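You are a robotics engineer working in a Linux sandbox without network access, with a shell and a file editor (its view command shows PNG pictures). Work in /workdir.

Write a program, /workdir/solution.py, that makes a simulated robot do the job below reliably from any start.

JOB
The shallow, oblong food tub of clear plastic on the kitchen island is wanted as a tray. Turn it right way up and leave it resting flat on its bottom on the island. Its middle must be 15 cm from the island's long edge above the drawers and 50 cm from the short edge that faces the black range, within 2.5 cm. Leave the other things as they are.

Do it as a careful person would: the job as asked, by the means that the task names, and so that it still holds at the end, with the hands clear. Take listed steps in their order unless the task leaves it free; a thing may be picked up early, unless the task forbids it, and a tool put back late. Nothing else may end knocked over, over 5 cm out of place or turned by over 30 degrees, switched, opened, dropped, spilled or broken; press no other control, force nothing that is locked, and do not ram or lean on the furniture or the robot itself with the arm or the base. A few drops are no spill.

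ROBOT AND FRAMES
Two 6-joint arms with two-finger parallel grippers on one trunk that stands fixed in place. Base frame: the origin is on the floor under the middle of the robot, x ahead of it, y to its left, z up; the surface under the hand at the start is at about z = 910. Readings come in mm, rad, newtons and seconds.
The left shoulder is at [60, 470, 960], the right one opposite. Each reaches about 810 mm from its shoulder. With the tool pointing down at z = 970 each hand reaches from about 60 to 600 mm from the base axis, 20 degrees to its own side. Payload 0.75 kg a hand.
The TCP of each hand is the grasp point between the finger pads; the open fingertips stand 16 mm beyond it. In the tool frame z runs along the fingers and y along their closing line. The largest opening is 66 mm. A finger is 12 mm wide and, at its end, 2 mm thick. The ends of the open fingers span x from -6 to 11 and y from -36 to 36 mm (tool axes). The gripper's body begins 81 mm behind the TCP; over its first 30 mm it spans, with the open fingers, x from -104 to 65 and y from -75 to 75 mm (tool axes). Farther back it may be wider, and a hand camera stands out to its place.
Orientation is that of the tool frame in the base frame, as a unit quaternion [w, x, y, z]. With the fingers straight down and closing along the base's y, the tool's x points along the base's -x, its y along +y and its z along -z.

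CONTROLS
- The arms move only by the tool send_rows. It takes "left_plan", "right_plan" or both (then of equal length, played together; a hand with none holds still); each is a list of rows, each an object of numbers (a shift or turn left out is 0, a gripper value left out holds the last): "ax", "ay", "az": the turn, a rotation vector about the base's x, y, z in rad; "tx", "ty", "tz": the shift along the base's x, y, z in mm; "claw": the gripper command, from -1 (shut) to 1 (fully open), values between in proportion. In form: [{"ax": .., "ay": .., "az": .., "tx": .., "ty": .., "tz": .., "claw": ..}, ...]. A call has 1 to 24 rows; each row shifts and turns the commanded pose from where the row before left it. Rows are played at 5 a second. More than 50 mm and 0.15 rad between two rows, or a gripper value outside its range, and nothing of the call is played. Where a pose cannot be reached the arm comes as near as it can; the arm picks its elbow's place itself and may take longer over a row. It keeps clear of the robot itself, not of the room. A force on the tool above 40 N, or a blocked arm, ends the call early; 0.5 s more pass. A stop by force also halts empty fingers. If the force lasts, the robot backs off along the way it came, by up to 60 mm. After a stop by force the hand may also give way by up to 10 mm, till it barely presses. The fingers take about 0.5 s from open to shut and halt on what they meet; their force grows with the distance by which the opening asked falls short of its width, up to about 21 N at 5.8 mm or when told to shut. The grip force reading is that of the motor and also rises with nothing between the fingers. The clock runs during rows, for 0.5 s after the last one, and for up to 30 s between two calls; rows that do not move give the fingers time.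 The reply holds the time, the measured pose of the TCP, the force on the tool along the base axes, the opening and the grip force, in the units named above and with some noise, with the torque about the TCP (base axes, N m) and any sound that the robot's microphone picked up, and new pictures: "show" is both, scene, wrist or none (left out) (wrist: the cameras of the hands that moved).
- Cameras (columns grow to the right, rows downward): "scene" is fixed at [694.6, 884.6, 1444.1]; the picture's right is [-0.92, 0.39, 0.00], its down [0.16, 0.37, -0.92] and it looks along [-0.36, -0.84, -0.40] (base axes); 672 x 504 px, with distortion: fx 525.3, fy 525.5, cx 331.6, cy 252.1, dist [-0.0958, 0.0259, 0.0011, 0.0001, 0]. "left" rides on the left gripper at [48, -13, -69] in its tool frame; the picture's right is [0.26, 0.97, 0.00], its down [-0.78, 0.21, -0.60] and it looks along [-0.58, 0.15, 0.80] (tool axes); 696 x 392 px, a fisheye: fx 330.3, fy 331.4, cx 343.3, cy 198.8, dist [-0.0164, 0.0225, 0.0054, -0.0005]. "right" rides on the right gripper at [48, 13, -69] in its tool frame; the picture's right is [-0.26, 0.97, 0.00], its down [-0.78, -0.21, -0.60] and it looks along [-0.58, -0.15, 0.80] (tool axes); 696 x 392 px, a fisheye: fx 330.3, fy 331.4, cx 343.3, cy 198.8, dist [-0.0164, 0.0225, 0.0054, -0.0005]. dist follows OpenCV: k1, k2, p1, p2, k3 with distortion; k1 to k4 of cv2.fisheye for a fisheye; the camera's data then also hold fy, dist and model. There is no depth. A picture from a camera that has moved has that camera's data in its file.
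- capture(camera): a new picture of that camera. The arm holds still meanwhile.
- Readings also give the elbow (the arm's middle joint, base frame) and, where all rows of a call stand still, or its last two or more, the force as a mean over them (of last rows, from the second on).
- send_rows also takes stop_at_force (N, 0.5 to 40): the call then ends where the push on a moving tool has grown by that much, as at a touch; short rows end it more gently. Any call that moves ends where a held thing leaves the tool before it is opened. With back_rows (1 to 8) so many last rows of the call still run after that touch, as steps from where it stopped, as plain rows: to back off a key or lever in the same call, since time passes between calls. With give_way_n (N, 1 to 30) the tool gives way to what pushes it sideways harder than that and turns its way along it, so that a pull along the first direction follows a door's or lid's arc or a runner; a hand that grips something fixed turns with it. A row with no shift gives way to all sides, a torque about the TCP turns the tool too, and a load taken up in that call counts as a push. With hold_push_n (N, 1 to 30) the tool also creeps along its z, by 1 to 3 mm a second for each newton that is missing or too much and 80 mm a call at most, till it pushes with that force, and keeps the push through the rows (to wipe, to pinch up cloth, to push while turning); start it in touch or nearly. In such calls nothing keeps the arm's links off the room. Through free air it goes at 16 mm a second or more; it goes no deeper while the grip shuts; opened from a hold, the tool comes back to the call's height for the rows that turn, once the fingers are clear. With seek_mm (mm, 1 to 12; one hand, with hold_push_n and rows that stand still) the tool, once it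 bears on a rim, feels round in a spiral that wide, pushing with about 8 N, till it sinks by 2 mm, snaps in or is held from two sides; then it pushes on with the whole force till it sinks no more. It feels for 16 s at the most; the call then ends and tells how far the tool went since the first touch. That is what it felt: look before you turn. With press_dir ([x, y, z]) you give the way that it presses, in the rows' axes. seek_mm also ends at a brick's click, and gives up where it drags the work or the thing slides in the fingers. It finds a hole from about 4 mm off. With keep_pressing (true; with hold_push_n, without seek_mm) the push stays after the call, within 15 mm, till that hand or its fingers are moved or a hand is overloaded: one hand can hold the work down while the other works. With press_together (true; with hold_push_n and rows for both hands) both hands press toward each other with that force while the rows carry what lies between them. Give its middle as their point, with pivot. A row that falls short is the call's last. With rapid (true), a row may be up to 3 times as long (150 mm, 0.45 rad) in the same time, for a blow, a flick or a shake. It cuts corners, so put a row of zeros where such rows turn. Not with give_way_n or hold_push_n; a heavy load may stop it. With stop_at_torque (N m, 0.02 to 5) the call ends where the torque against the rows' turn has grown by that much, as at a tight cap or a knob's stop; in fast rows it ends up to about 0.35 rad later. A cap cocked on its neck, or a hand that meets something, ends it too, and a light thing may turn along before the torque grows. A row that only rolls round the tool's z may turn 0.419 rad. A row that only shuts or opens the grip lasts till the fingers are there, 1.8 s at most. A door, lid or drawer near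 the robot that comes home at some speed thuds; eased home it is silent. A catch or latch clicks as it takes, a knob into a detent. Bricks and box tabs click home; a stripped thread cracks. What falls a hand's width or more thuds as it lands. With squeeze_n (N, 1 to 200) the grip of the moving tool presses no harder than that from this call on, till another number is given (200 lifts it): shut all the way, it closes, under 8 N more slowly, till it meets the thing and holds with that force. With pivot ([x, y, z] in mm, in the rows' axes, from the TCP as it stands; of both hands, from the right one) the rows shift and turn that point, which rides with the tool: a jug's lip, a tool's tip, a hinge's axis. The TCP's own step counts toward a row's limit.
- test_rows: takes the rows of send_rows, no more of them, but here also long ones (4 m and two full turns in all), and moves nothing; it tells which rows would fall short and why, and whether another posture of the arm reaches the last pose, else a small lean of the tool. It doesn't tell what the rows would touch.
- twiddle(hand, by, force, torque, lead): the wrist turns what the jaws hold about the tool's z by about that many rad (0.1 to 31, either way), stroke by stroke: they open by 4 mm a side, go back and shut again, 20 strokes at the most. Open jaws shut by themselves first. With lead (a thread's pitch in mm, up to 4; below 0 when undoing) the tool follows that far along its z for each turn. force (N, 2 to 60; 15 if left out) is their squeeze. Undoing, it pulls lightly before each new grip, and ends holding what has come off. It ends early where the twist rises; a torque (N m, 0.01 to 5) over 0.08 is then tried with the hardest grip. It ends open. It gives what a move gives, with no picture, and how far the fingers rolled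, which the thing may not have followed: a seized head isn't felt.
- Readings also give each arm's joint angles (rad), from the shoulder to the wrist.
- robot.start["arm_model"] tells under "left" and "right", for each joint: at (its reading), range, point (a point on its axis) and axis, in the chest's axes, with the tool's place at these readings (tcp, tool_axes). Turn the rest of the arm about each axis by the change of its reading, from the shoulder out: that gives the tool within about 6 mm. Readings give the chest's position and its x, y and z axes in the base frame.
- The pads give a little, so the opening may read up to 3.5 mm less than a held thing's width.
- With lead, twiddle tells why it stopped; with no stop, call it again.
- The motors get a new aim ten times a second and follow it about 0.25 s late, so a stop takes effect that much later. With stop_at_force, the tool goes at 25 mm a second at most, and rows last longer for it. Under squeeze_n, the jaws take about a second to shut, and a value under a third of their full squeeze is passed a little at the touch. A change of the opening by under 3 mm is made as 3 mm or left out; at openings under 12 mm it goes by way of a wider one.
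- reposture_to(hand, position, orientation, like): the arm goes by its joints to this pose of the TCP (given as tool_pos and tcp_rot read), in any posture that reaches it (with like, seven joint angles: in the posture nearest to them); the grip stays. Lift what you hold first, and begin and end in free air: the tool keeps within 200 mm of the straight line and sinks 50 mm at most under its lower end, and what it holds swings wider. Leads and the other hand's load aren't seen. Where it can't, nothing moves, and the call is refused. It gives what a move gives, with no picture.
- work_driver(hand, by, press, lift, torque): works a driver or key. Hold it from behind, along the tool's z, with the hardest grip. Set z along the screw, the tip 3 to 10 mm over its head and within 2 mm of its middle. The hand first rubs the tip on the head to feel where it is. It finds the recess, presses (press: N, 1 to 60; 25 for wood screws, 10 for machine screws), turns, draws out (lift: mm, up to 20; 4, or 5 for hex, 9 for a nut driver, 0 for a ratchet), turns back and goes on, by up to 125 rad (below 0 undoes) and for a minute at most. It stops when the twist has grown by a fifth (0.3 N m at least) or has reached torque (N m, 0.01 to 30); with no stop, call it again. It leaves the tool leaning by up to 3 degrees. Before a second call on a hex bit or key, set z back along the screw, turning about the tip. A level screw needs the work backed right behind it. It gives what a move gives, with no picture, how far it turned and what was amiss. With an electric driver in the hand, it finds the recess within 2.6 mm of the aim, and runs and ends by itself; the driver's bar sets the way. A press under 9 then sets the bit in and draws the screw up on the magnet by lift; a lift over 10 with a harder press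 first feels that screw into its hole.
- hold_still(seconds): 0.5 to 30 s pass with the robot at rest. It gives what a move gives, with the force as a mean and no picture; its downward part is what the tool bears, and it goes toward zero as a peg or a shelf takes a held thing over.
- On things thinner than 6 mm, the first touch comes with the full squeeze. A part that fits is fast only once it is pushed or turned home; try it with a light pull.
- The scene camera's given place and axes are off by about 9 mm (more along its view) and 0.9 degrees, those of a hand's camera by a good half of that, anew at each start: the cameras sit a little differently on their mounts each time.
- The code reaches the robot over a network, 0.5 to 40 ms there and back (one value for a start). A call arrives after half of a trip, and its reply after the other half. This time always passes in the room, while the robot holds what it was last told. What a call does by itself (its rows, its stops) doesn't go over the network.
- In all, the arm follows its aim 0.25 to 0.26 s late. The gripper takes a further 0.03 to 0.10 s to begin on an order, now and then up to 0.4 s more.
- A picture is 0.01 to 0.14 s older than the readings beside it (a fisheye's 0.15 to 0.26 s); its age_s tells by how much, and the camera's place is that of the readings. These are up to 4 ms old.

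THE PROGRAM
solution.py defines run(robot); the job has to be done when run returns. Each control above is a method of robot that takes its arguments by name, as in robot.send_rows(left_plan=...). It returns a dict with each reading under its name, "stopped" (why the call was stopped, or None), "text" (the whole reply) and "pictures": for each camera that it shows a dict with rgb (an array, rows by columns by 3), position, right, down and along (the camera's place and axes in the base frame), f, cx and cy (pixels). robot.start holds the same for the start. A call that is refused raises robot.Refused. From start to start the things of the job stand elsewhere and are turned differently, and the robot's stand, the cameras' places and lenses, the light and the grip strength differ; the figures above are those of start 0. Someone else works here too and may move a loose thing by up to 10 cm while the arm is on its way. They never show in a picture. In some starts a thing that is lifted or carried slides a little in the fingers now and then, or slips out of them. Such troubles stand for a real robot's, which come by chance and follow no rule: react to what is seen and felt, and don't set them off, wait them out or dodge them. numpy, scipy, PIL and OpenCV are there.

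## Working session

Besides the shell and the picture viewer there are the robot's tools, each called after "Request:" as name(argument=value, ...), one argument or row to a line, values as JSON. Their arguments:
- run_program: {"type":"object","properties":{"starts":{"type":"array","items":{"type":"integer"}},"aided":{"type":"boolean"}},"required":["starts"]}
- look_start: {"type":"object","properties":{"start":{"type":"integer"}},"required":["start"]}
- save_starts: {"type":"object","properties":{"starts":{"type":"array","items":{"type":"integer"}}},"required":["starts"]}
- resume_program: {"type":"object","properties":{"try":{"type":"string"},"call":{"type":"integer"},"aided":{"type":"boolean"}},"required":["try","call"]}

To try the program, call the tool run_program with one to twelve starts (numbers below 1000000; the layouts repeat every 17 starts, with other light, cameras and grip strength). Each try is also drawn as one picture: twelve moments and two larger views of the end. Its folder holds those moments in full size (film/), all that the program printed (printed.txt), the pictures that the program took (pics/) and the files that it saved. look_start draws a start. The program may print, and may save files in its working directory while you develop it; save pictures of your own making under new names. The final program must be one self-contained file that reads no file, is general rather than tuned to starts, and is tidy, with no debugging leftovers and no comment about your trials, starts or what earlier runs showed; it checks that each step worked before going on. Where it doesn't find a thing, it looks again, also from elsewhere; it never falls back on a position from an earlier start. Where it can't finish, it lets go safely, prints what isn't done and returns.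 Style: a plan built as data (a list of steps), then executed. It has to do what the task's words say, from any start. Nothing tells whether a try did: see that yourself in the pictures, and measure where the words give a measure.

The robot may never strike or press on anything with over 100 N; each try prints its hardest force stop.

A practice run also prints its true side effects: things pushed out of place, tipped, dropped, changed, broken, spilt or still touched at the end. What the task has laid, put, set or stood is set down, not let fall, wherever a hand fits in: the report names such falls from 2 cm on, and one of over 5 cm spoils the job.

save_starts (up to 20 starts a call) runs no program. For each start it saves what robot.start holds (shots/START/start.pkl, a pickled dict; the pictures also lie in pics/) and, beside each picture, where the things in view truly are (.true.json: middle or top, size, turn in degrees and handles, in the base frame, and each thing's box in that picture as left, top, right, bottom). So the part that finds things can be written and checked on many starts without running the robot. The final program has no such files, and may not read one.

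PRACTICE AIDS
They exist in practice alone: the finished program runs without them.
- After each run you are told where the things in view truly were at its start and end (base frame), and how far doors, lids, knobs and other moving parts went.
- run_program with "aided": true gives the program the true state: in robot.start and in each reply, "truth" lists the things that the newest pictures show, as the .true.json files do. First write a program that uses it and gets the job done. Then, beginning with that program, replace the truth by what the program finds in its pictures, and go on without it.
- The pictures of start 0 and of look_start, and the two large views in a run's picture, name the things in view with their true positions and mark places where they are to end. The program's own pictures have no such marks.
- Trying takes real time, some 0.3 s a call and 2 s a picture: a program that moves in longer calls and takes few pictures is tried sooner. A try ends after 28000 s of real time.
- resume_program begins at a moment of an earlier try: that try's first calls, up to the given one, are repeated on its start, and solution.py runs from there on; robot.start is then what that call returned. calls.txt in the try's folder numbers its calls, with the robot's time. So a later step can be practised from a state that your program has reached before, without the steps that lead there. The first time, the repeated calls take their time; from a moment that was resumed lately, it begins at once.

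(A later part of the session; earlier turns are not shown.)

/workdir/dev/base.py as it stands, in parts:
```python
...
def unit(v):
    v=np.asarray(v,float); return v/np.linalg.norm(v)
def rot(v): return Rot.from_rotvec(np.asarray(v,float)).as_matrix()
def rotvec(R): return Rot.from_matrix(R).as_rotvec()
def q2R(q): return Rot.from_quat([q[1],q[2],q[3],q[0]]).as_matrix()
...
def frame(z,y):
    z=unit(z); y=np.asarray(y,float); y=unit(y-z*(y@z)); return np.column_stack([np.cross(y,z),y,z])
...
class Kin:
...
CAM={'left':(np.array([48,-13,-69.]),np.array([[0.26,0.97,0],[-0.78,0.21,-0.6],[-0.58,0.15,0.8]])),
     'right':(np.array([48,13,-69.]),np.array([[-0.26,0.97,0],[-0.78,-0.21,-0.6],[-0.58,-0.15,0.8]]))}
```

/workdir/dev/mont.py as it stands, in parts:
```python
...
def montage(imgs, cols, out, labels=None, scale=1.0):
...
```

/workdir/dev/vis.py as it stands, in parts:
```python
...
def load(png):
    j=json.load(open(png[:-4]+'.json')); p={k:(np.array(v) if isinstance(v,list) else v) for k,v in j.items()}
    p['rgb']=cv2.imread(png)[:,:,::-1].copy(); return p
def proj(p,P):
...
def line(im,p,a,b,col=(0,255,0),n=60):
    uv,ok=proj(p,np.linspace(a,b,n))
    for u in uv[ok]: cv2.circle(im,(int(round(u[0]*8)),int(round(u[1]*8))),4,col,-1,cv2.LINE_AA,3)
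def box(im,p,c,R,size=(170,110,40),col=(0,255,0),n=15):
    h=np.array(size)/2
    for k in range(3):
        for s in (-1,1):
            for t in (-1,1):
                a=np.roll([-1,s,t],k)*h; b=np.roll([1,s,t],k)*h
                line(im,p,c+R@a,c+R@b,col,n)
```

View /workdir/dev/m.png

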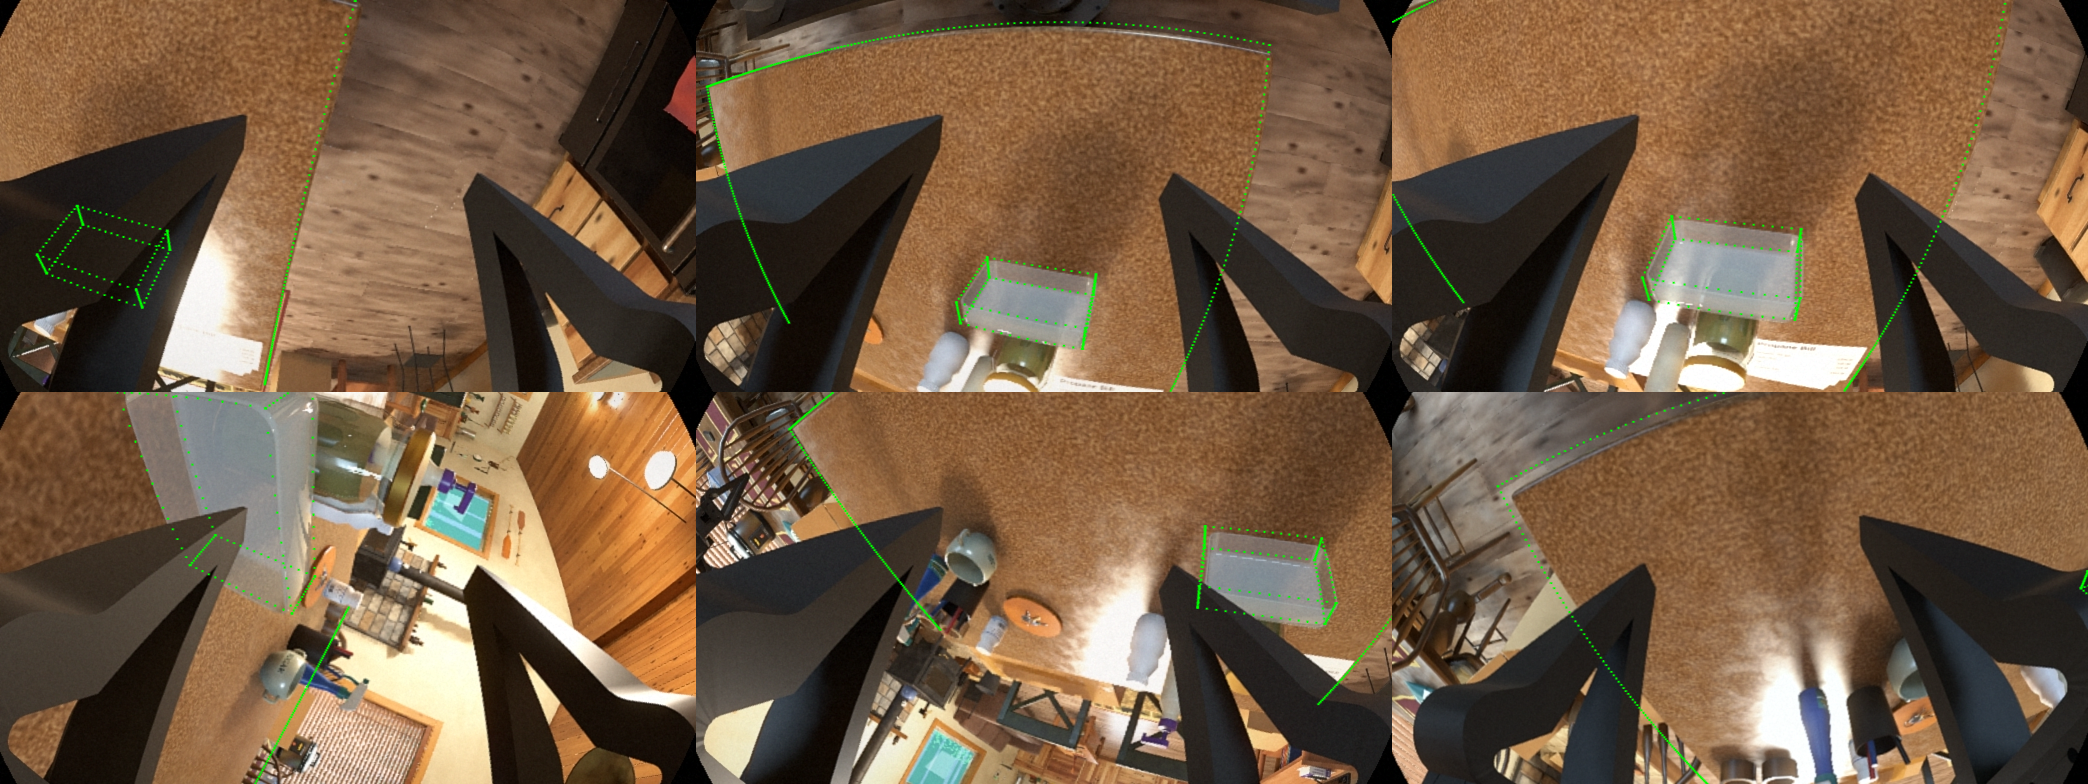

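```bash
cd /workdir/dev && python3 -c "
from vis import *; from mont import *
ims=[]
for i in range(1,17):
    t=json.load(open(f'../shots/{i}/pics/000_scene.true.json'))['things'][0]['centre']
    ex,ey=t[0]-357,t[1]+270
    p=load(f'../shots/{i}/pics/000_left.png'); im=p['rgb'][:,:,::-1].copy()
    line(im,p,[ex,ey,910],[ex,ey-1220,910],n=250); line(im,p,[ex,ey,910],[1100,ey,910],n=200)
    ims.append(im)
montage(ims,4,'m.png',list(range(1,17)),scale=0.7)
"
cat > t2.py <<'E'
exec(open('base.py').read()); exec(open('arm0.py').read())
st=pickle.load(open('../shots/0/start.pkl','rb'))
k=Kin(st,'left')
def ik(p,R):
    best=None
    for q4 in (-2.2,0,2.2):
      for q6 in (-2,0,2):
        q,e=k.ik(p,R,[0.5,0.3,1.5,q4,1.0,q6])
        if e<1 and q[4]>0: return q.round(2)
for c in ([617,200,965],[667,150,965],[617,250,965]):
  c=np.array(c,float); print(c)
  for psi in (-30,-15,0,15,30):
    for s in (1,-1):
        z=np.array([np.cos(np.radians(psi)),np.sin(np.radians(psi)),0]); R=frame(z,[0,0,s]); g=c+[-8,0,54]
        goal=np.array([c[0]-207,c[1]-230,910])
        pl=[]
        for yaw in range(0,360,30):
            Rt=rot([0,0,np.radians(yaw)])@rot([0,np.pi/2,0]); tp=goal+[0,0,20]+Rt@(g-c)
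            q=ik(tp+[0,0,30],Rt@R)
            if q is not None: pl.append((yaw,float(q[2]),float(q[5])))
        print(psi,s,ik(g,R),ik(g-100*z,R),pl)
E
python3 t2.py
```

```text
[617. 200. 965.]
-30 1 [0.43 0.43 1.82 2.99 0.69 1.69] [0.39 0.19 2.23 2.97 0.85 1.68] [(0, 0.54, -0.81), (30, 1.06, -0.25), (60, 1.21, 0.52), (90, 1.12, 1.18), (120, 0.73, 1.62)]
-30 -1 [ 0.42  0.43  1.82  2.98  0.69 -1.45] [ 0.39  0.19  2.23  2.97  0.85 -1.46] [(0, 0.54, 2.33), (30, 1.06, 2.89), (60, 1.22, -2.62), (90, 1.12, -1.96), (120, 0.73, -1.52)]
-15 1 [ 0.55  0.44  1.8  -2.69  0.72  1.22] [ 0.64  0.21  2.19 -2.65  0.89  1.25] [(30, 0.44, -0.19), (60, 0.81, 0.39), (90, 0.86, 0.99), (120, 0.66, 1.54)]
-15 -1 [ 0.55  0.44  1.8  -2.7   0.72 -1.92] [ 0.64  0.21  2.19 -2.65  0.89 -1.89] [(30, 0.45, 2.95), (60, 0.81, -2.75), (90, 0.86, -2.15), (120, 0.66, -1.6)]
0 1 [ 0.66  0.51  1.69 -2.21  0.87  0.86] [ 0.83  0.32  2.01 -2.14  1.06  0.91] [(90, 0.36, 0.9), (120, 0.59, 1.47), (150, 0.5, 2.05)]
0 -1 [ 0.66  0.51  1.69 -2.22  0.87 -2.28] [ 0.83  0.32  2.01 -2.14  1.06 -2.23] [(90, 0.36, -2.24), (120, 0.59, -1.67), (150, 0.49, -1.09)]
15 1 [ 0.73  0.61  1.49 -1.89  1.08  0.61] [ 0.93  0.49  1.72 -1.8   1.27  0.67] [(120, 0.51, 1.44), (150, 0.82, 1.96), (180, 0.85, 2.54)]
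15 -1 [ 0.73  0.61  1.49 -1.89  1.08 -2.53] [ 0.93  0.49  1.72 -1.8   1.27 -2.47] [(120, 0.5, -1.7), (150, 0.82, -1.18), (180, 0.85, -0.6), (210, 0.63, 0.0)]
30 1 [ 0.78  0.77  1.2  -1.68  1.32  0.41] [ 0.97  0.71  1.32 -1.61  1.5   0.45] [(120, 0.4, 1.44), (150, 1.03, 1.79), (180, 1.21, 2.37), (240, 0.79, -2.48)]
30 -1 [ 0.78  0.77  1.2  -1.68  1.32 -2.73] [ 0.97  0.71  1.32 -1.61  1.5  -2.69] [(120, 0.4, -1.7), (150, 1.03, -1.35), (180, 1.21, -0.77), (210, 1.14, 0.0), (240, 0.79, 0.66)]
[667. 150. 965.]
-30 1 [0.48 0.61 1.49 3.05 0.53 1.65] [0.46 0.35 1.96 3.05 0.74 1.63] [(60, 0.57, 0.43)]
-30 -1 [ 0.48  0.61  1.49  3.05  0.53 -1.49] [ 0.46  0.35  1.96  3.05  0.74 -1.51] [(60, 0.57, -2.71)]
-15 1 [ 0.58  0.63  1.45 -2.54  0.6   1.06] [ 0.66  0.38  1.91 -2.57  0.8   1.15] []
-15 -1 [ 0.58  0.63  1.45 -2.55  0.6  -2.08] [ 0.66  0.38  1.91 -2.57  0.8  -1.99] []
0 1 [ 0.68  0.71  1.3  -2.06  0.79  0.65] [ 0.82  0.5   1.7  -2.07  0.99  0.78] []
0 -1 [ 0.68  0.71  1.31 -2.06  0.79 -2.49] [ 0.82  0.5   1.7  -2.07  0.98 -2.36] []
15 1 [ 0.74  0.85  1.03 -1.77  1.03  0.37] [ 0.91  0.69  1.35 -1.76  1.22  0.5 ] []
15 -1 [ 0.74  0.85  1.03 -1.77  1.03 -2.77] [ 0.91  0.69  1.35 -1.76  1.22 -2.64] []
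30 1 [ 0.78  1.15  0.45 -1.58  1.3   0.03] [ 0.95  1.    0.75 -1.59  1.47  0.18] [(180, 0.56, 2.46)]
30 -1 None [ 0.95  1.    0.75 -1.59  1.47 -2.96] [(180, 0.56, -0.68), (210, 0.33, -0.03)]
[617. 250. 965.]
-30 1 [0.31 0.39 1.9  2.82 0.74 1.81] [0.24 0.15 2.29 2.77 0.9  1.8 ] [(0, 0.94, -0.95), (30, 1.3, -0.36), (60, 1.44, 0.47), (90, 1.38, 1.18), (120, 1.12, 1.67), (150, 0.54, 2.03)]
-30 -1 [ 0.31  0.39  1.9   2.82  0.74 -1.33] [ 0.24  0.15  2.29  2.77  0.9  -1.34] [(0, 0.94, 2.19), (30, 1.3, 2.78), (60, 1.44, -2.67), (90, 1.38, -1.96), (120, 1.12, -1.47), (150, 0.53, -1.11)]
-15 1 [ 0.44  0.38  1.9  -2.87  0.73  1.37] [ 0.5   0.15  2.29 -2.83  0.89  1.37] [(0, 0.42, -0.77), (30, 0.92, -0.26), (60, 1.13, 0.34), (90, 1.17, 0.96), (120, 1.07, 1.54), (150, 0.79, 2.05)]
-15 -1 [ 0.44  0.38  1.9  -2.87  0.73 -1.77] [ 0.5   0.15  2.29 -2.83  0.89 -1.77] [(0, 0.43, 2.37), (30, 0.92, 2.88), (60, 1.13, -2.8), (90, 1.17, -2.18), (120, 1.07, -1.6), (150, 0.78, -1.09)]
0 1 [ 0.56  0.43  1.82 -2.35  0.85  0.99] [ 0.72  0.23  2.15 -2.26  1.03  1.01] [(60, 0.66, 0.29), (90, 0.91, 0.85), (120, 1.01, 1.42), (150, 0.98, 1.99), (180, 0.81, 2.56)]
0 -1 [ 0.56  0.43  1.82 -2.36  0.85 -2.15] [ 0.72  0.23  2.16 -2.26  1.03 -2.13] [(60, 0.66, -2.85), (90, 0.91, -2.3), (120, 1.01, -1.72), (150, 0.97, -1.15), (180, 0.81, -0.58), (210, 0.41, -0.04)]
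15 1 [ 0.65  0.52  1.65 -1.98  1.05  0.72] [ 0.85  0.39  1.9  -1.88  1.23  0.77] [(90, 0.5, 0.83), (120, 0.94, 1.33), (150, 1.14, 1.87), (180, 1.17, 2.47), (240, 0.75, -2.62)]
15 -1 [ 0.65  0.52  1.65 -1.99  1.04 -2.42] [ 0.85  0.39  1.9  -1.88  1.23 -2.37] [(90, 0.5, -2.31), (120, 0.94, -1.82), (150, 1.14, -1.27), (180, 1.17, -0.67), (210, 1.05, -0.05), (240, 0.75, 0.52)]
30 1 [ 0.7   0.65  1.41 -1.74  1.27  0.52] [ 0.91  0.58  1.54 -1.64  1.45  0.56] [(120, 0.88, 1.26), (150, 1.27, 1.68), (180, 1.44, 2.26), (240, 1.16, -2.47), (270, 0.64, -2.02)]
30 -1 [ 0.7   0.65  1.41 -1.74  1.27 -2.62] [ 0.91  0.58  1.54 -1.65  1.45 -2.58] [(120, 0.88, -1.88), (150, 1.27, -1.46), (180, 1.44, -0.88), (210, 1.4, -0.07), (240, 1.16, 0.68), (270, 0.64, 1.12)]
```

View /workdir/dev/m.png

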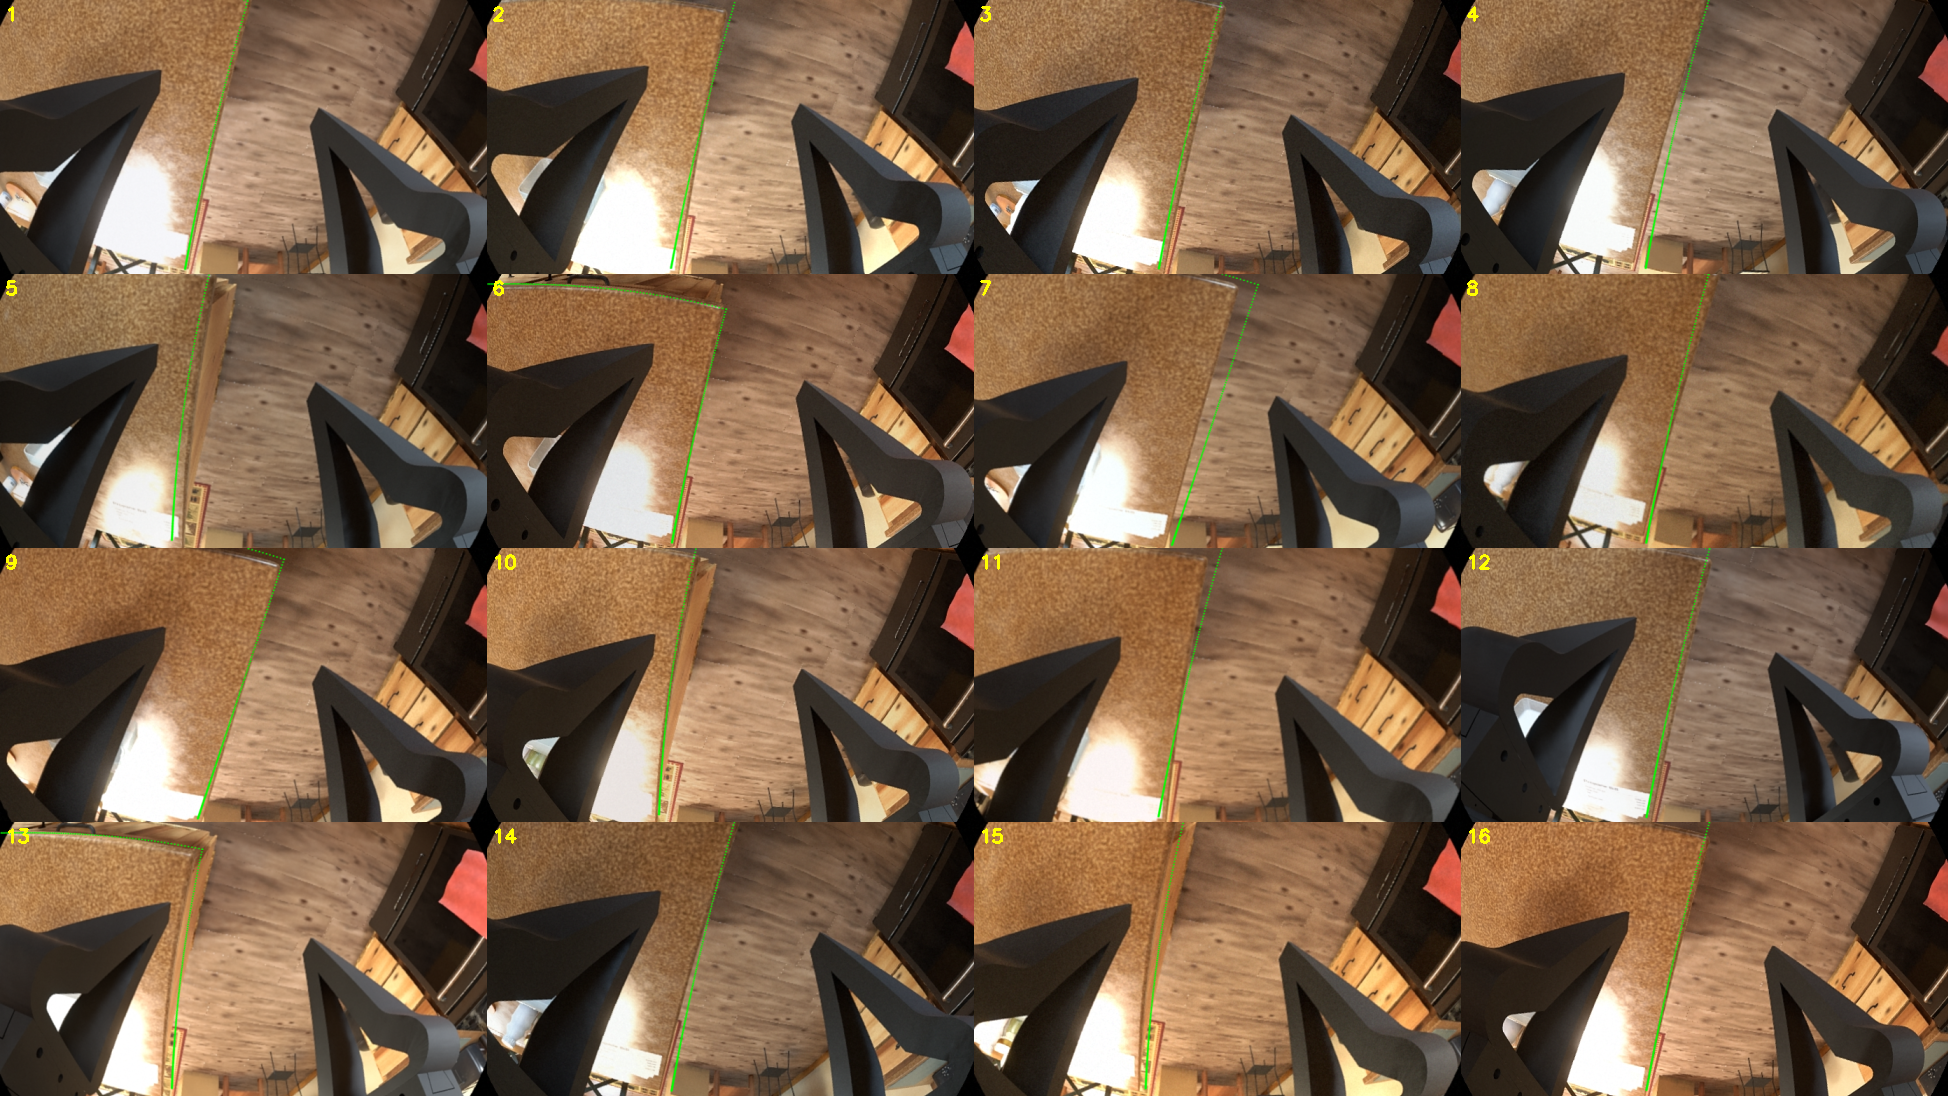

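```bash
cd /workdir/dev && python3 -c "
from vis import *; from mont import *
ims=[]
for i,h in ((14,'right'),(16,'right'),(7,'right'),(0,'left'),(9,'left'),(5,'right')):
    p=load(f'../shots/{i}/pics/000_scene.png'); S=4
    im=cv2.resize((255*(p['rgb'][:,:,::-1]/255.)**0.55).astype(np.uint8),None,fx=S,fy=S,interpolation=cv2.INTER_CUBIC)
    for k in ('f','fy'): p[k]*=S
    for k in ('cx','cy'): p[k]=(p[k]+.5)*S-.5
    t=np.array([300,470 if h=='left' else -470,1158.]); R=np.diag([-1,1,-1.])
    box(im,p,t+R@[-19.5,0,-96],R,(169,150,30),n=30)
    box(im,p,t+R@[2.5,0,8],R,(17,72,16),n=10)
    line(im,p,t,t+[0,0,200],(0,0,255),21)
    line(im,p,t+[0,0,120],t+[200,0,120],(0,0,255),21)
    c=proj(p,t+[20,0,90])[0][0]; r=S*525*170/np.linalg.norm(t-p['position'])
    ims.append(cv2.resize(cv2.getRectSubPix(im,(int(2*r),int(2*r)),tuple(c)),(480,480),interpolation=cv2.INTER_AREA))
montage(ims,3,'m.png')
for i in range(0,17,2):
    s=pickle.load(open(f'../shots/{i}/start.pkl','rb')); q=s['left_tcp_rot']; R=Rot.from_quat(q[1:]+q[:1]).as_matrix(); p=s['pictures']['left']
    print(i,(R.T@(p['position']-s['left_tool_pos'])).round(1),(R.T@p['along']).round(2),p['f'],p['rgb'].shape)
"
```

```text
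0 [ 47.4 -13.2 -69.9] [-0.57  0.15  0.8 ] 330.3 (392, 696, 3)
2 [ 47.4 -13.1 -69.6] [-0.58  0.15  0.8 ] 330.3 (392, 696, 3)
4 [ 48.3 -12.2 -69.5] [-0.58  0.15  0.8 ] 330.3 (392, 696, 3)
6 [ 47.3 -13.3 -69.6] [-0.58  0.15  0.8 ] 330.3 (392, 696, 3)
8 [ 47.7 -11.9 -69.8] [-0.58  0.15  0.8 ] 330.3 (392, 696, 3)
10 [ 47.9 -12.8 -69.7] [-0.58  0.15  0.8 ] 330.3 (392, 696, 3)
12 [ 48.1 -13.3 -69.8] [-0.58  0.15  0.8 ] 330.3 (392, 696, 3)
14 [ 47.9 -11.9 -69.7] [-0.58  0.15  0.8 ] 330.3 (392, 696, 3)
16 [ 48.4 -12.7 -69.7] [-0.58  0.15  0.8 ] 330.3 (392, 696, 3)
```

View /workdir/dev/m.png

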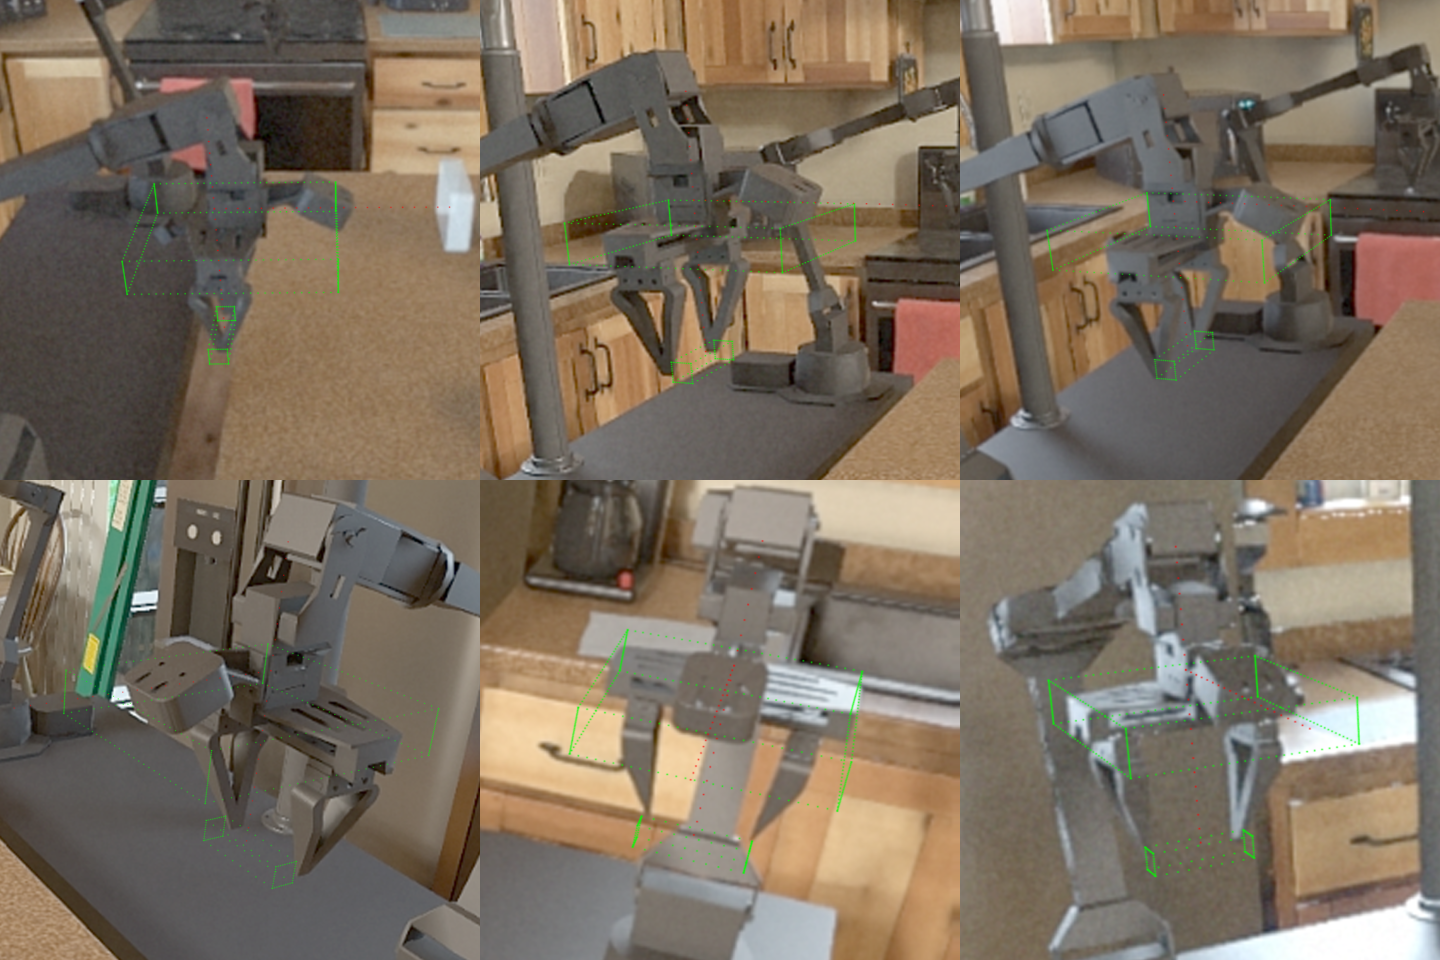

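```bash
cd /workdir/dev && cat > arm1.py <<'E'
TOP=910.0
HALF=np.array([85.,55.,20.])
UP=np.array([0,0,1.])
TOOL0=np.array([[0,0,1.],[0,1,0],[-1,0,0]])
def rx(a): return rot([a,0,0])
def ry(a): return rot([0,a,0])
def rz(a): return rot([0,0,a])
HULL=np.array([[x,y,16] for x in(-6,11) for y in(-36,36)]+[[x,y,z] for x in(-25,25) for y in(-75,75) for z in(-81,-115)]
   +[[x,y,z] for x,z in((-104,-88),(-118,-125),(-80,-145),(65,-69),(65,-100)) for y in(-25,25)]+[[x,y,-200] for x in(-35,35) for y in(-40,40)],float)
class Arm:
    def __init__(s,robot,hand,log):
        s.r=robot; s.h=hand; s.log=log
        m=robot.start['arm_model'][hand]; pt=np.array(m['point'])
        s.S=pt[1]+robot.start['chest position']
        s.L=[np.linalg.norm(pt[3]-pt[1]),np.linalg.norm(pt[5]-pt[3]),np.linalg.norm(np.array(m['tcp'])-pt[5])]
        s.lo=np.array([-1.5,0.25,0.3,-2.8,0.35,-2.85]); s.hi=np.array([1.5,2.6,2.6,2.8,2.15,2.85])
        if robot.start.get('pictures'):
            s.take(robot.start); s.cp,s.cR=s.p.copy(),s.R.copy(); s.ap,s.aR=s.cp,s.cR
    def take(s,r):
        s.last=r; s.p=np.array(r[s.h+'_tool_pos']); s.R=q2R(r[s.h+'_tcp_rot'])
    def ik(s,p,R,check=True):
        a,b,c=s.L; d=p-c*R[:,2]-s.S; D=np.linalg.norm(d)
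        cb=(D*D-a*a-b*b)/(2*a*b)
        if cb>1 and check: return None
        bend=np.arccos(min(cb,1)); az=np.arctan2(d[1],d[0])
        el=np.arcsin(d[2]/D)+np.arctan2(b*np.sin(bend),a+b*np.cos(bend))
        M=(rz(az)@ry(bend-el)).T@R@TOOL0.T
        q=np.array([az,el,bend,np.arctan2(M[1,0],-M[2,0]),np.arccos(np.clip(M[0,0],-1,1)),np.arctan2(M[0,1],M[0,2])])
        return q if not check or ((q>=s.lo)&(q<=s.hi)).all() else None
    def fk(s,q):
        a,b,c=s.L; U=rz(q[0])@ry(-q[1]); F=U@ry(q[2]); R=F@rx(q[3])@ry(q[4])@rx(q[5])@TOOL0
        return s.S+a*U[:,0]+b*F[:,0]+c*R[:,2],R
    def play(s,poses,claw=None,tag='',**kw):
        rows=[]; p,R=s.ap,s.aR
        for pp,RR in poses:
            d=pp-p; a=rotvec(RR@R.T)
            row=dict(tx=d[0],ty=d[1],tz=d[2],ax=a[0],ay=a[1],az=a[2])
            if claw is not None: row['claw']=claw
            rows.append({k:float(v) for k,v in row.items()}); p,R=pp,RR
        show=kw.pop('show','none')
        for i in range(0,len(rows),24):
            r=s.r.send_rows(**{s.h+'_plan':rows[i:i+24]},show=show if i+24>=len(rows) else 'none',**kw)
            s.take(r)
            extra=[l for l in r['text'].split('\n') if not l.startswith(('left_','right_','chest','t:','left joints','right joints'))]
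            if r['stopped'] or extra: print('STOP',r['stopped'],extra)
            if r['stopped'] or 'out of reach' in r['text']:
                p,R=s.p,s.R; break
        s.ap,s.aR=p,R
        T=tubtruth(r)
        print(f"{tag:7s} t {r['t']:.1f}",'aim',p.round(0),'err',(s.p-p).round(1),np.degrees(rotvec(s.R@R.T)).round(1),'F',r[s.h+'_wrist_force'],'gap',r[s.h+'_finger_gap'],r[s.h+'_grip_force'],(T['centre'],T['yaw'],T['tilt'],T['foot_top_z'][0]) if T else '')
        s.log.append((tag,r))
        return r
    def line(s,p,R=None,step=35,ang=0.12,hold=1,**kw):
        p=np.array(p,float); R=s.aR if R is None else R
        a=rotvec(R@s.aR.T); n=int(max(1,np.ceil(np.linalg.norm(p-s.ap)/step),np.ceil(np.linalg.norm(a)/ang)))
        return s.play([(s.ap+(p-s.ap)*k/n,rot(a*k/n)@s.aR) for k in range(1,n+1)]+[(p,R)]*hold,**kw)
    def joint(s,p,R,step=35,ang=0.12,hold=1,**kw):
        q0=s.ik(s.ap,s.aR,False); q1=s.ik(np.array(p,float),R,False)
        for n in range(1,200):
            ps=[s.fk(q0+(q1-q0)*k/n) for k in range(n+1)]
            if all(np.linalg.norm(a[0]-b[0])<step and np.linalg.norm(rotvec(a[1]@b[1].T))<ang for a,b in zip(ps,ps[1:])): break
        print('   q',q1.round(2),'low',round(min((p+HULL@R.T)[:,2].min() for p,R in ps)-TOP))
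        return s.play(ps[1:]+[ps[-1]]*hold,**kw)
    def settle(s,p,R,**kw):
        return s.line(s.ap+(p-s.p),R@s.R.T@s.aR,hold=1,**kw)
def look_pose(hand,eye,target,down):
    al=unit(np.array(target,float)-eye); d=np.array(down,float); d=unit(d-al*(d@al)); r=np.cross(d,al)
    C=Rot.from_matrix(CAM[hand][1].T).as_matrix()
    R=np.column_stack([r,d,al])@C.T
    return np.array(eye,float)-R@CAM[hand][0],R
def save(log,name='log.pkl'):
    pickle.dump([(t,dict(r)) for t,r in log],open(name,'wb'))
def tubtruth(r):
    for t in r.get('truth',[]):
        if 'tub' in t['name']: return t
def tubpose(T):
    return np.array(T['centre']),rz(np.radians(T['yaw']))@rx(-np.radians(T['tilt']))
def grip(n,lean,s,off,depth=10):
    n=np.array(n,float); t=np.cross(UP,n)
    return n*(HALF-1)+t*off+UP*(20-depth),frame(-UP*np.cos(lean)+t*np.sin(lean),s*n)
E
cat > e2.py <<'E'
def run(robot):
    log=[]; a=Arm(robot,'left',log)
    c,Rt=tubpose(tubtruth(robot.start)); goal=np.array([c[0]-207,c[1]-230,910])
    try:
        a.joint(*look_pose('left',np.array([300,300,1290.]),[490,200,910],[1,0,0]),tag='v1',show='wrist',hold=2)
        r=a.joint(*look_pose('left',c+[-230,30,270.],c-[60,0,50],[1,0,0]),tag='v2',show='wrist',hold=2)
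        c,Rt=tubpose(tubtruth(r))
        gp,gR=grip(*GRIP)
        g,R=c+Rt@gp,Rt@gR; z=R[:,2]
        print('grip',g.round(),z.round(2),R[:,0].round(2),a.ik(g,R,False).round(2))
        back=unit(Rt[:,2]-z)
        a.joint(g+back*100+[0,0,60],R,tag='v3',show='wrist',hold=2)
        r=a.line(g+back*80,R,tag='v4',show='both',hold=2)
        c,Rt=tubpose(tubtruth(r)); g,R=c+Rt@gp,Rt@gR
        r=a.line(g+back*45,R,tag='v5',show='wrist',hold=2)
        a.settle(g+back*45,R,tag='settle')
        r=a.line(a.ap-back*45,step=10,tag='in',show='both',hold=2)
        print('   miss',(a.p-g).round(1))
        r=a.line(a.ap,claw=-1,tag='shut',show='both',hold=4)
        a.line(a.p+Rt[:,2]*50+[0,0,35],step=12,tag='lift',show='both',hold=2)
        best=None
        for yaw in np.radians(np.arange(0,360,10)):
            q=a.ik(goal+[0,0,60]+rz(yaw)@gp,rz(yaw)@gR)
            if q is not None and (best is None or q[2]>best[0]): best=(q[2],yaw)
        print('place',best)
        tp,tR=goal+[0,0,20]+rz(best[1])@gp,rz(best[1])@gR
        a.joint(tp+[0,0,45],tR,tag='turn',show='both',hold=2)
        a.line(tp+[0,0,20],step=8,tag='down',hold=1)
        a.settle(tp+[0,0,20],tR,tag='settle',show='both')
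        a.line(a.ap+[0,0,-22],step=4,tag='down',show='both',hold=2)
        print('   miss',(a.p-tp).round(1))
        a.line(a.ap,claw=0,tag='open',show='both',hold=3)
        a.line(a.ap-tR[:,2]*60+[0,0,20],step=15,tag='up',show='both',hold=2)
        a.line(a.ap-tR[:,2]*80+[0,0,40],claw=1,tag='up',show='wrist',hold=2)
        a.joint(*look_pose('left',np.array([290,230,1270.]),[450,130,910],[1,0,0]),tag='v9',show='both',hold=2)
    finally:
        save(log)
E
cat > t3.py <<'E'
exec(open('base.py').read()); exec(open('arm1.py').read())
class R_: start=pickle.load(open('../shots/0/start.pkl','rb'))
a=Arm(R_,'left',[]); q=a.ik(a.p,a.R,False); print(q,a.fk(q)[0],a.p,a.L)
c,Rt=tubpose(dict(centre=[617,200,965],yaw=89,tilt=90)); print(Rt.round(2))
for n in ([1,0,0],[-1,0,0],[0,-1,0]):
  for lean in (-35,35):
    for s in (1,-1):
        gp,gR=grip(n,np.radians(lean),s,0); g,R=c+Rt@gp,Rt@gR
        print(n,lean,s,g.round(),R[:,2].round(2),R[:,0].round(2),a.ik(g,R,False).round(2),round((g+HULL@R.T)[:,2].min()-TOP),round((gp+HULL[4:]@gR.T)[:,2].min()+20))
E
python3 t3.py
```

```text
[8.23197114e-04 1.71167046e+00 1.38881317e+00 1.15584655e-05
 1.89965359e+00 2.82689657e-03] [ 300.2  470.2 1158.1] [ 300.2  470.2 1158.1] [np.float64(305.86707897385753), np.float64(299.9424944885269), np.float64(199.80565557561175)]
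[[ 0.02 -0.   -1.  ]
 [ 1.    0.    0.02]
 [ 0.   -1.    0.  ]]
[1, 0, 0] -35 1 [608. 284. 965.] [ 0.82 -0.01  0.57] [ 0.57 -0.01 -0.82] [-0.44  0.5   1.52  2.79  1.67 -2.92] -88 49
[1, 0, 0] -35 -1 [608. 284. 965.] [ 0.82 -0.01  0.57] [-0.57  0.01  0.82] [-0.44  0.5   1.52  2.79  1.67  0.22] -113 42
[1, 0, 0] 35 1 [608. 284. 965.] [ 0.82 -0.01 -0.57] [-0.57  0.01 -0.82] [-0.44  1.02  1.5   1.13  0.38 -1.36] 37 42
[1, 0, 0] 35 -1 [608. 284. 965.] [ 0.82 -0.01 -0.57] [ 0.57 -0.01  0.82] [-0.44  1.02  1.5   1.13  0.38  1.78] 20 49
[-1, 0, 0] -35 1 [606. 116. 965.] [ 0.82 -0.01 -0.57] [ 0.57 -0.01  0.82] [-0.74  0.72  1.    0.95  0.73  1.86] 20 49
[-1, 0, 0] -35 -1 [606. 116. 965.] [ 0.82 -0.01 -0.57] [-0.57  0.01 -0.82] [-0.74  0.72  1.    0.95  0.73 -1.28] 37 42
[-1, 0, 0] 35 1 [606. 116. 965.] [ 0.82 -0.01  0.57] [-0.57  0.01  0.82] [-0.74  0.29  1.01  2.56  1.49  0.53] -113 42
[-1, 0, 0] 35 -1 [606. 116. 965.] [ 0.82 -0.01  0.57] [ 0.57 -0.01 -0.82] [-0.74  0.29  1.01  2.56  1.49 -2.62] -88 49
[0, -1, 0] -35 1 [ 607.  200. 1019.] [ 0.81 -0.59 -0.  ] [ 0.59  0.81 -0.  ] [-0.38  0.94  1.62 -2.75  0.71 -1.87] 34 49
[0, -1, 0] -35 -1 [ 607.  200. 1019.] [ 0.81 -0.59 -0.  ] [-0.59 -0.81  0.  ] [-0.38  0.94  1.62 -2.75  0.71  1.27] 34 42
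[0, -1, 0] 35 1 [ 607.  200. 1019.] [ 0.83  0.56 -0.  ] [-0.56  0.83  0.  ] [-0.79  0.56  0.92  1.64  1.39 -0.36] 34 42
[0, -1, 0] 35 -1 [ 607.  200. 1019.] [ 0.83  0.56 -0.  ] [ 0.56 -0.83 -0.  ] [-0.79  0.56  0.92  1.64  1.39  2.78] 34 49
```

```bash
cd /workdir/dev && (cat base.py arm1.py; echo "GRIP=([0,-1,0],np.radians(30),1,0)"; cat e2.py) > ../solution.py
```

```text
(no output)
```

Request:
run_program(
  starts=[0,7],
  aided=true,
)

```text
start 0: the program ran to its end; ended at 35 s after 17 calls; force stops 0; side effects: deli tub was dropped, not set down; picture: runs/004_start0/film.png
truly, at the start (base frame, mm): clear food tub middle [617.0, 200.0, 965.0], turned 89.0 degrees; island far edge top [395.0, -140.0, 910.0], turned 90.0 degrees; sugar bowl middle [656.0, -300.0, 944.0], turned 165.0 degrees
truly, at the end (base frame, mm): clear food tub middle [538.0, 189.0, 930.0], turned -153.0 degrees; island far edge top [395.0, -140.0, 910.0], turned 90.0 degrees; canning jar middle [700.0, 200.0, 990.0], turned 90.0 degrees; sugar bowl middle [656.0, -300.0, 944.0], turned 165.0 degrees
truly, parts that move: island right cabinet drawer slides from 0 (shut) to 490 (open) mm: 0 at the start, 0 to 0 on the way, 0 at the end; shampoo pump bottle pump slides from 0 (shut) to 13 (open) mm: -0 at the start, -0 to -0 on the way, -0 at the end
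([618.0, 200.0, 965.0], 89.0, 90, 910.0)
lift    t 18.2 aim [ 559.  199. 1057.] err [  4.6  -4.7 -23.1] [ 2.   2.2 -0.6] F [14.3, -13.7, -6.4] gap 2.0 20.9 ([571.0, 196.0, 977.0], 89.0, 89, 921.0)
place (np.float64(0.9888238215570933), np.float64(4.886921905584122))
   q [-0.97  0.86  0.98 -0.25  0.99 -2.63] low 3
STOP stopped in row 12 (left hand): the arm was blocked (hand on something outside); the commanded pose is now the measured one ['stops so far: 1', 'stopped in row 12 (left hand): the arm was blocked (hand on something outside); the commanded pose is now the measured one']
turn    t 21.0 aim [ 536.  175. 1035.] err [0. 0. 0.] [0. 0. 0.] F [-2.1, 6.1, 6.2] gap 27.2 18.7 ([545.0, 186.0, 972.0], 112.0, 81, 910.0)
STOP stopped in row 3 (left hand): the held thing left the tool; the commanded pose is now the measured one ['stops so far: 1', 'stopped in row 3 (left hand): the held thing left the tool; the commanded pose is now the measured one']
down    t 22.1 aim [ 529.  168. 1025.] err [0. 0. 0.] [0. 0. 0.] F [-0.8, -0.4, -1.6] gap 0.0 16.8 ([538.0, 189.0, 930.0], -153.0, 0, 910.0)
STOP None ['left hand out of reach, approached as far as the arm can: row 9 (row 9: the arm is stretched; short by 4.0 mm and 0.035 rad)', 'stops so far: 1']
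settle  t 24.4 aim [ 458.   84. 1006.] err [0. 0. 0.] [0. 0. 0.] F [-3.8, 6.1, 1.4] gap 0.0 16.4 ([538.0, 189.0, 930.0], -153.0, 0, 910.0)
STOP None ['stops so far: 1']
down    t 26.6 aim [458.  84. 984.] err [ -0.6   0.2 -19. ] [1.5 1.2 0.3] F [20.2, -28.4, 3.5] gap 0.0 16.3 ([538.0, 189.0, 930.0], -153.0, 0, 910.0)
   miss [100.8 123.7  25. ]
STOP None ['stops so far: 1']
open    t 28.1 aim [458.  84. 984.] err [ -0.2   0.  -19.3] [1.3 1.2 0.2] F [19.7, -26.7, 4.4] gap 32.8 0.1 ([538.0, 189.0, 930.0], -153.0, 0, 910.0)
STOP None ['stops so far: 1']
up      t 30.2 aim [ 453.  114. 1056.] err [  0.8  -4.8 -19.3] [1.1 1.1 0.1] F [-0.5, 2.2, -7.3] gap 32.8 0.1 ([538.0, 189.0, 930.0], -153.0, 0, 910.0)
STOP None ['left hand out of reach, approached as far as the arm can: row 1 (row 1: the arm is stretched; short by 8.0 mm and 0.0 rad)', 'stops so far: 1']
up      t 31.5 aim [ 450.  120. 1077.] err [0. 0. 0.] [0. 0. 0.] F [-5.1, 6.8, -1.5] gap 66.0 0.1 ([538.0, 189.0, 930.0], -153.0, 0, 910.0)
   q [-0.6   1.22  0.76 -0.4   2.05 -0.49] low 145
STOP None ['stops so far: 1']
v9      t 34.8 aim [ 322.  209. 1194.] err [ 8.2 -2.4 -5.5] [0.6 1.7 1.2] F [16.3, -11.3, 11.7] gap 66.0 0.0 ([538.0, 189.0, 930.0], -153.0, 0, 910.0)

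start 7: the program ran to its end; ended at 41 s after 18 calls; force stops 1, the hardest at 40 N; side effects: none; picture: runs/004_start7/film.png
truly, at the start (base frame, mm): clear food tub middle [617.0, 250.0, 965.0], turned 89.0 degrees; island far edge top [395.0, -90.0, 910.0], turned 90.0 degrees
truly, at the end (base frame, mm): clear food tub middle [385.0, -5.0, 930.0], turned -153.0 degrees; island far edge top [395.0, -90.0, 910.0], turned 90.0 degrees; canning jar middle [700.0, 250.0, 990.0], turned 90.0 degrees
truly, parts that move: shampoo pump bottle pump slides from 0 (shut) to 13 (open) mm: -0 at the start, -0 to -0 on the way, -0 at the end
886921905584122))
   q [-0.91  1.01  1.21 -0.3   0.92 -2.53] low 0
STOP stopped in row 11 (left hand): the arm was blocked; the commanded pose is now the measured one ['stops so far: 1', 'stopped in row 11 (left hand): the arm was blocked; the commanded pose is now the measured one']
turn    t 21.2 aim [ 530.  234. 1024.] err [0. 0. 0.] [0. 0. 0.] F [5.4, -4.3, 4.9] gap 13.2 32.3 ([518.0, 237.0, 972.0], 120.0, 67, 910.0)
STOP None ['stops so far: 1']
STOP stopped in row 11 (left hand): the force on the tool passed its limit at 40 N (the readings are from after the stop); the commanded pose is now the measured one ['stops so far: 2, the hardest at 40 N', 'stopped in row 11 (left hand): the force on the tool passed its limit at 40 N (the readings are from after the stop); the commanded pose is now the measured one']
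down    t 29.1 aim [ 395.   50. 1020.] err [0. 0. 0.] [0. 0. 0.] F [7.7, -21.3, 5.5] gap 14.0 33.1 ([386.0, 63.0, 968.0], 121.0, 77, 910.0)
STOP None ['left hand out of reach, approached as far as the arm can: row 7 (row 7: the arm is stretched; short by 4.0 mm and 0.122 rad)', 'stops so far: 2, the hardest at 40 N']
settle  t 31.0 aim [ 384.   43. 1011.] err [0. 0. 0.] [0. 0. 0.] F [-3.4, 8.7, 4.2] gap 2.0 33.6 ([388.0, -2.0, 973.0], -160.0, 27, 910.0)
STOP None ['stops so far: 2, the hardest at 40 N']
down    t 33.1 aim [384.  43. 989.] err [ -0.4  -0.7 -11.7] [0.7 0.  0.8] F [10.1, -28.2, 6.5] gap 2.2 32.9 ([387.0, -8.0, 946.0], -153.0, 19, 910.0)
   miss [26.5 31.9 37.6]
STOP None ['stops so far: 2, the hardest at 40 N']
open    t 34.7 aim [384.  43. 989.] err [ -1.  -1. -13.] [0.8 0.5 0.6] F [6.3, -15.7, 1.8] gap 33.2 0.1 ([385.0, -5.0, 930.0], -153.0, 0, 910.0)
STOP None ['stops so far: 2, the hardest at 40 N']
up      t 36.8 aim [ 378.   73. 1061.] err [ -1.1  -6.5 -20.4] [1.4 1.  0. ] F [11.4, -27.9, 2.6] gap 33.2 0.0 ([385.0, -5.0, 930.0], -153.0, 0, 910.0)
STOP None ['left hand out of reach, approached as far as the arm can: row 4 (row 4: joint 5 at its end (1 is at the shoulder); short by 30.0 mm and 0.0 rad)', 'stops so far: 2, the hardest at 40 N']
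up      t 38.1 aim [ 372.  100. 1139.] err [0. 0. 0.] [0. 0. 0.] F [-4.4, 12.2, -3.1] gap 66.0 0.0 ([385.0, -5.0, 930.0], -153.0, 0, 910.0)
   q [-0.6   1.22  0.76 -0.4   2.05 -0.48] low 196
STOP None ['stops so far: 2, the hardest at 40 N']
v9      t 41.5 aim [ 322.  209. 1194.] err [ 6.9 -1.1 -3.9] [1.2 1.8 1.1] F [18.2, -12.3, 17.4] gap 66.0 0.0 ([385.0, -5.0, 930.0], -153.0, 0, 910.0)
```

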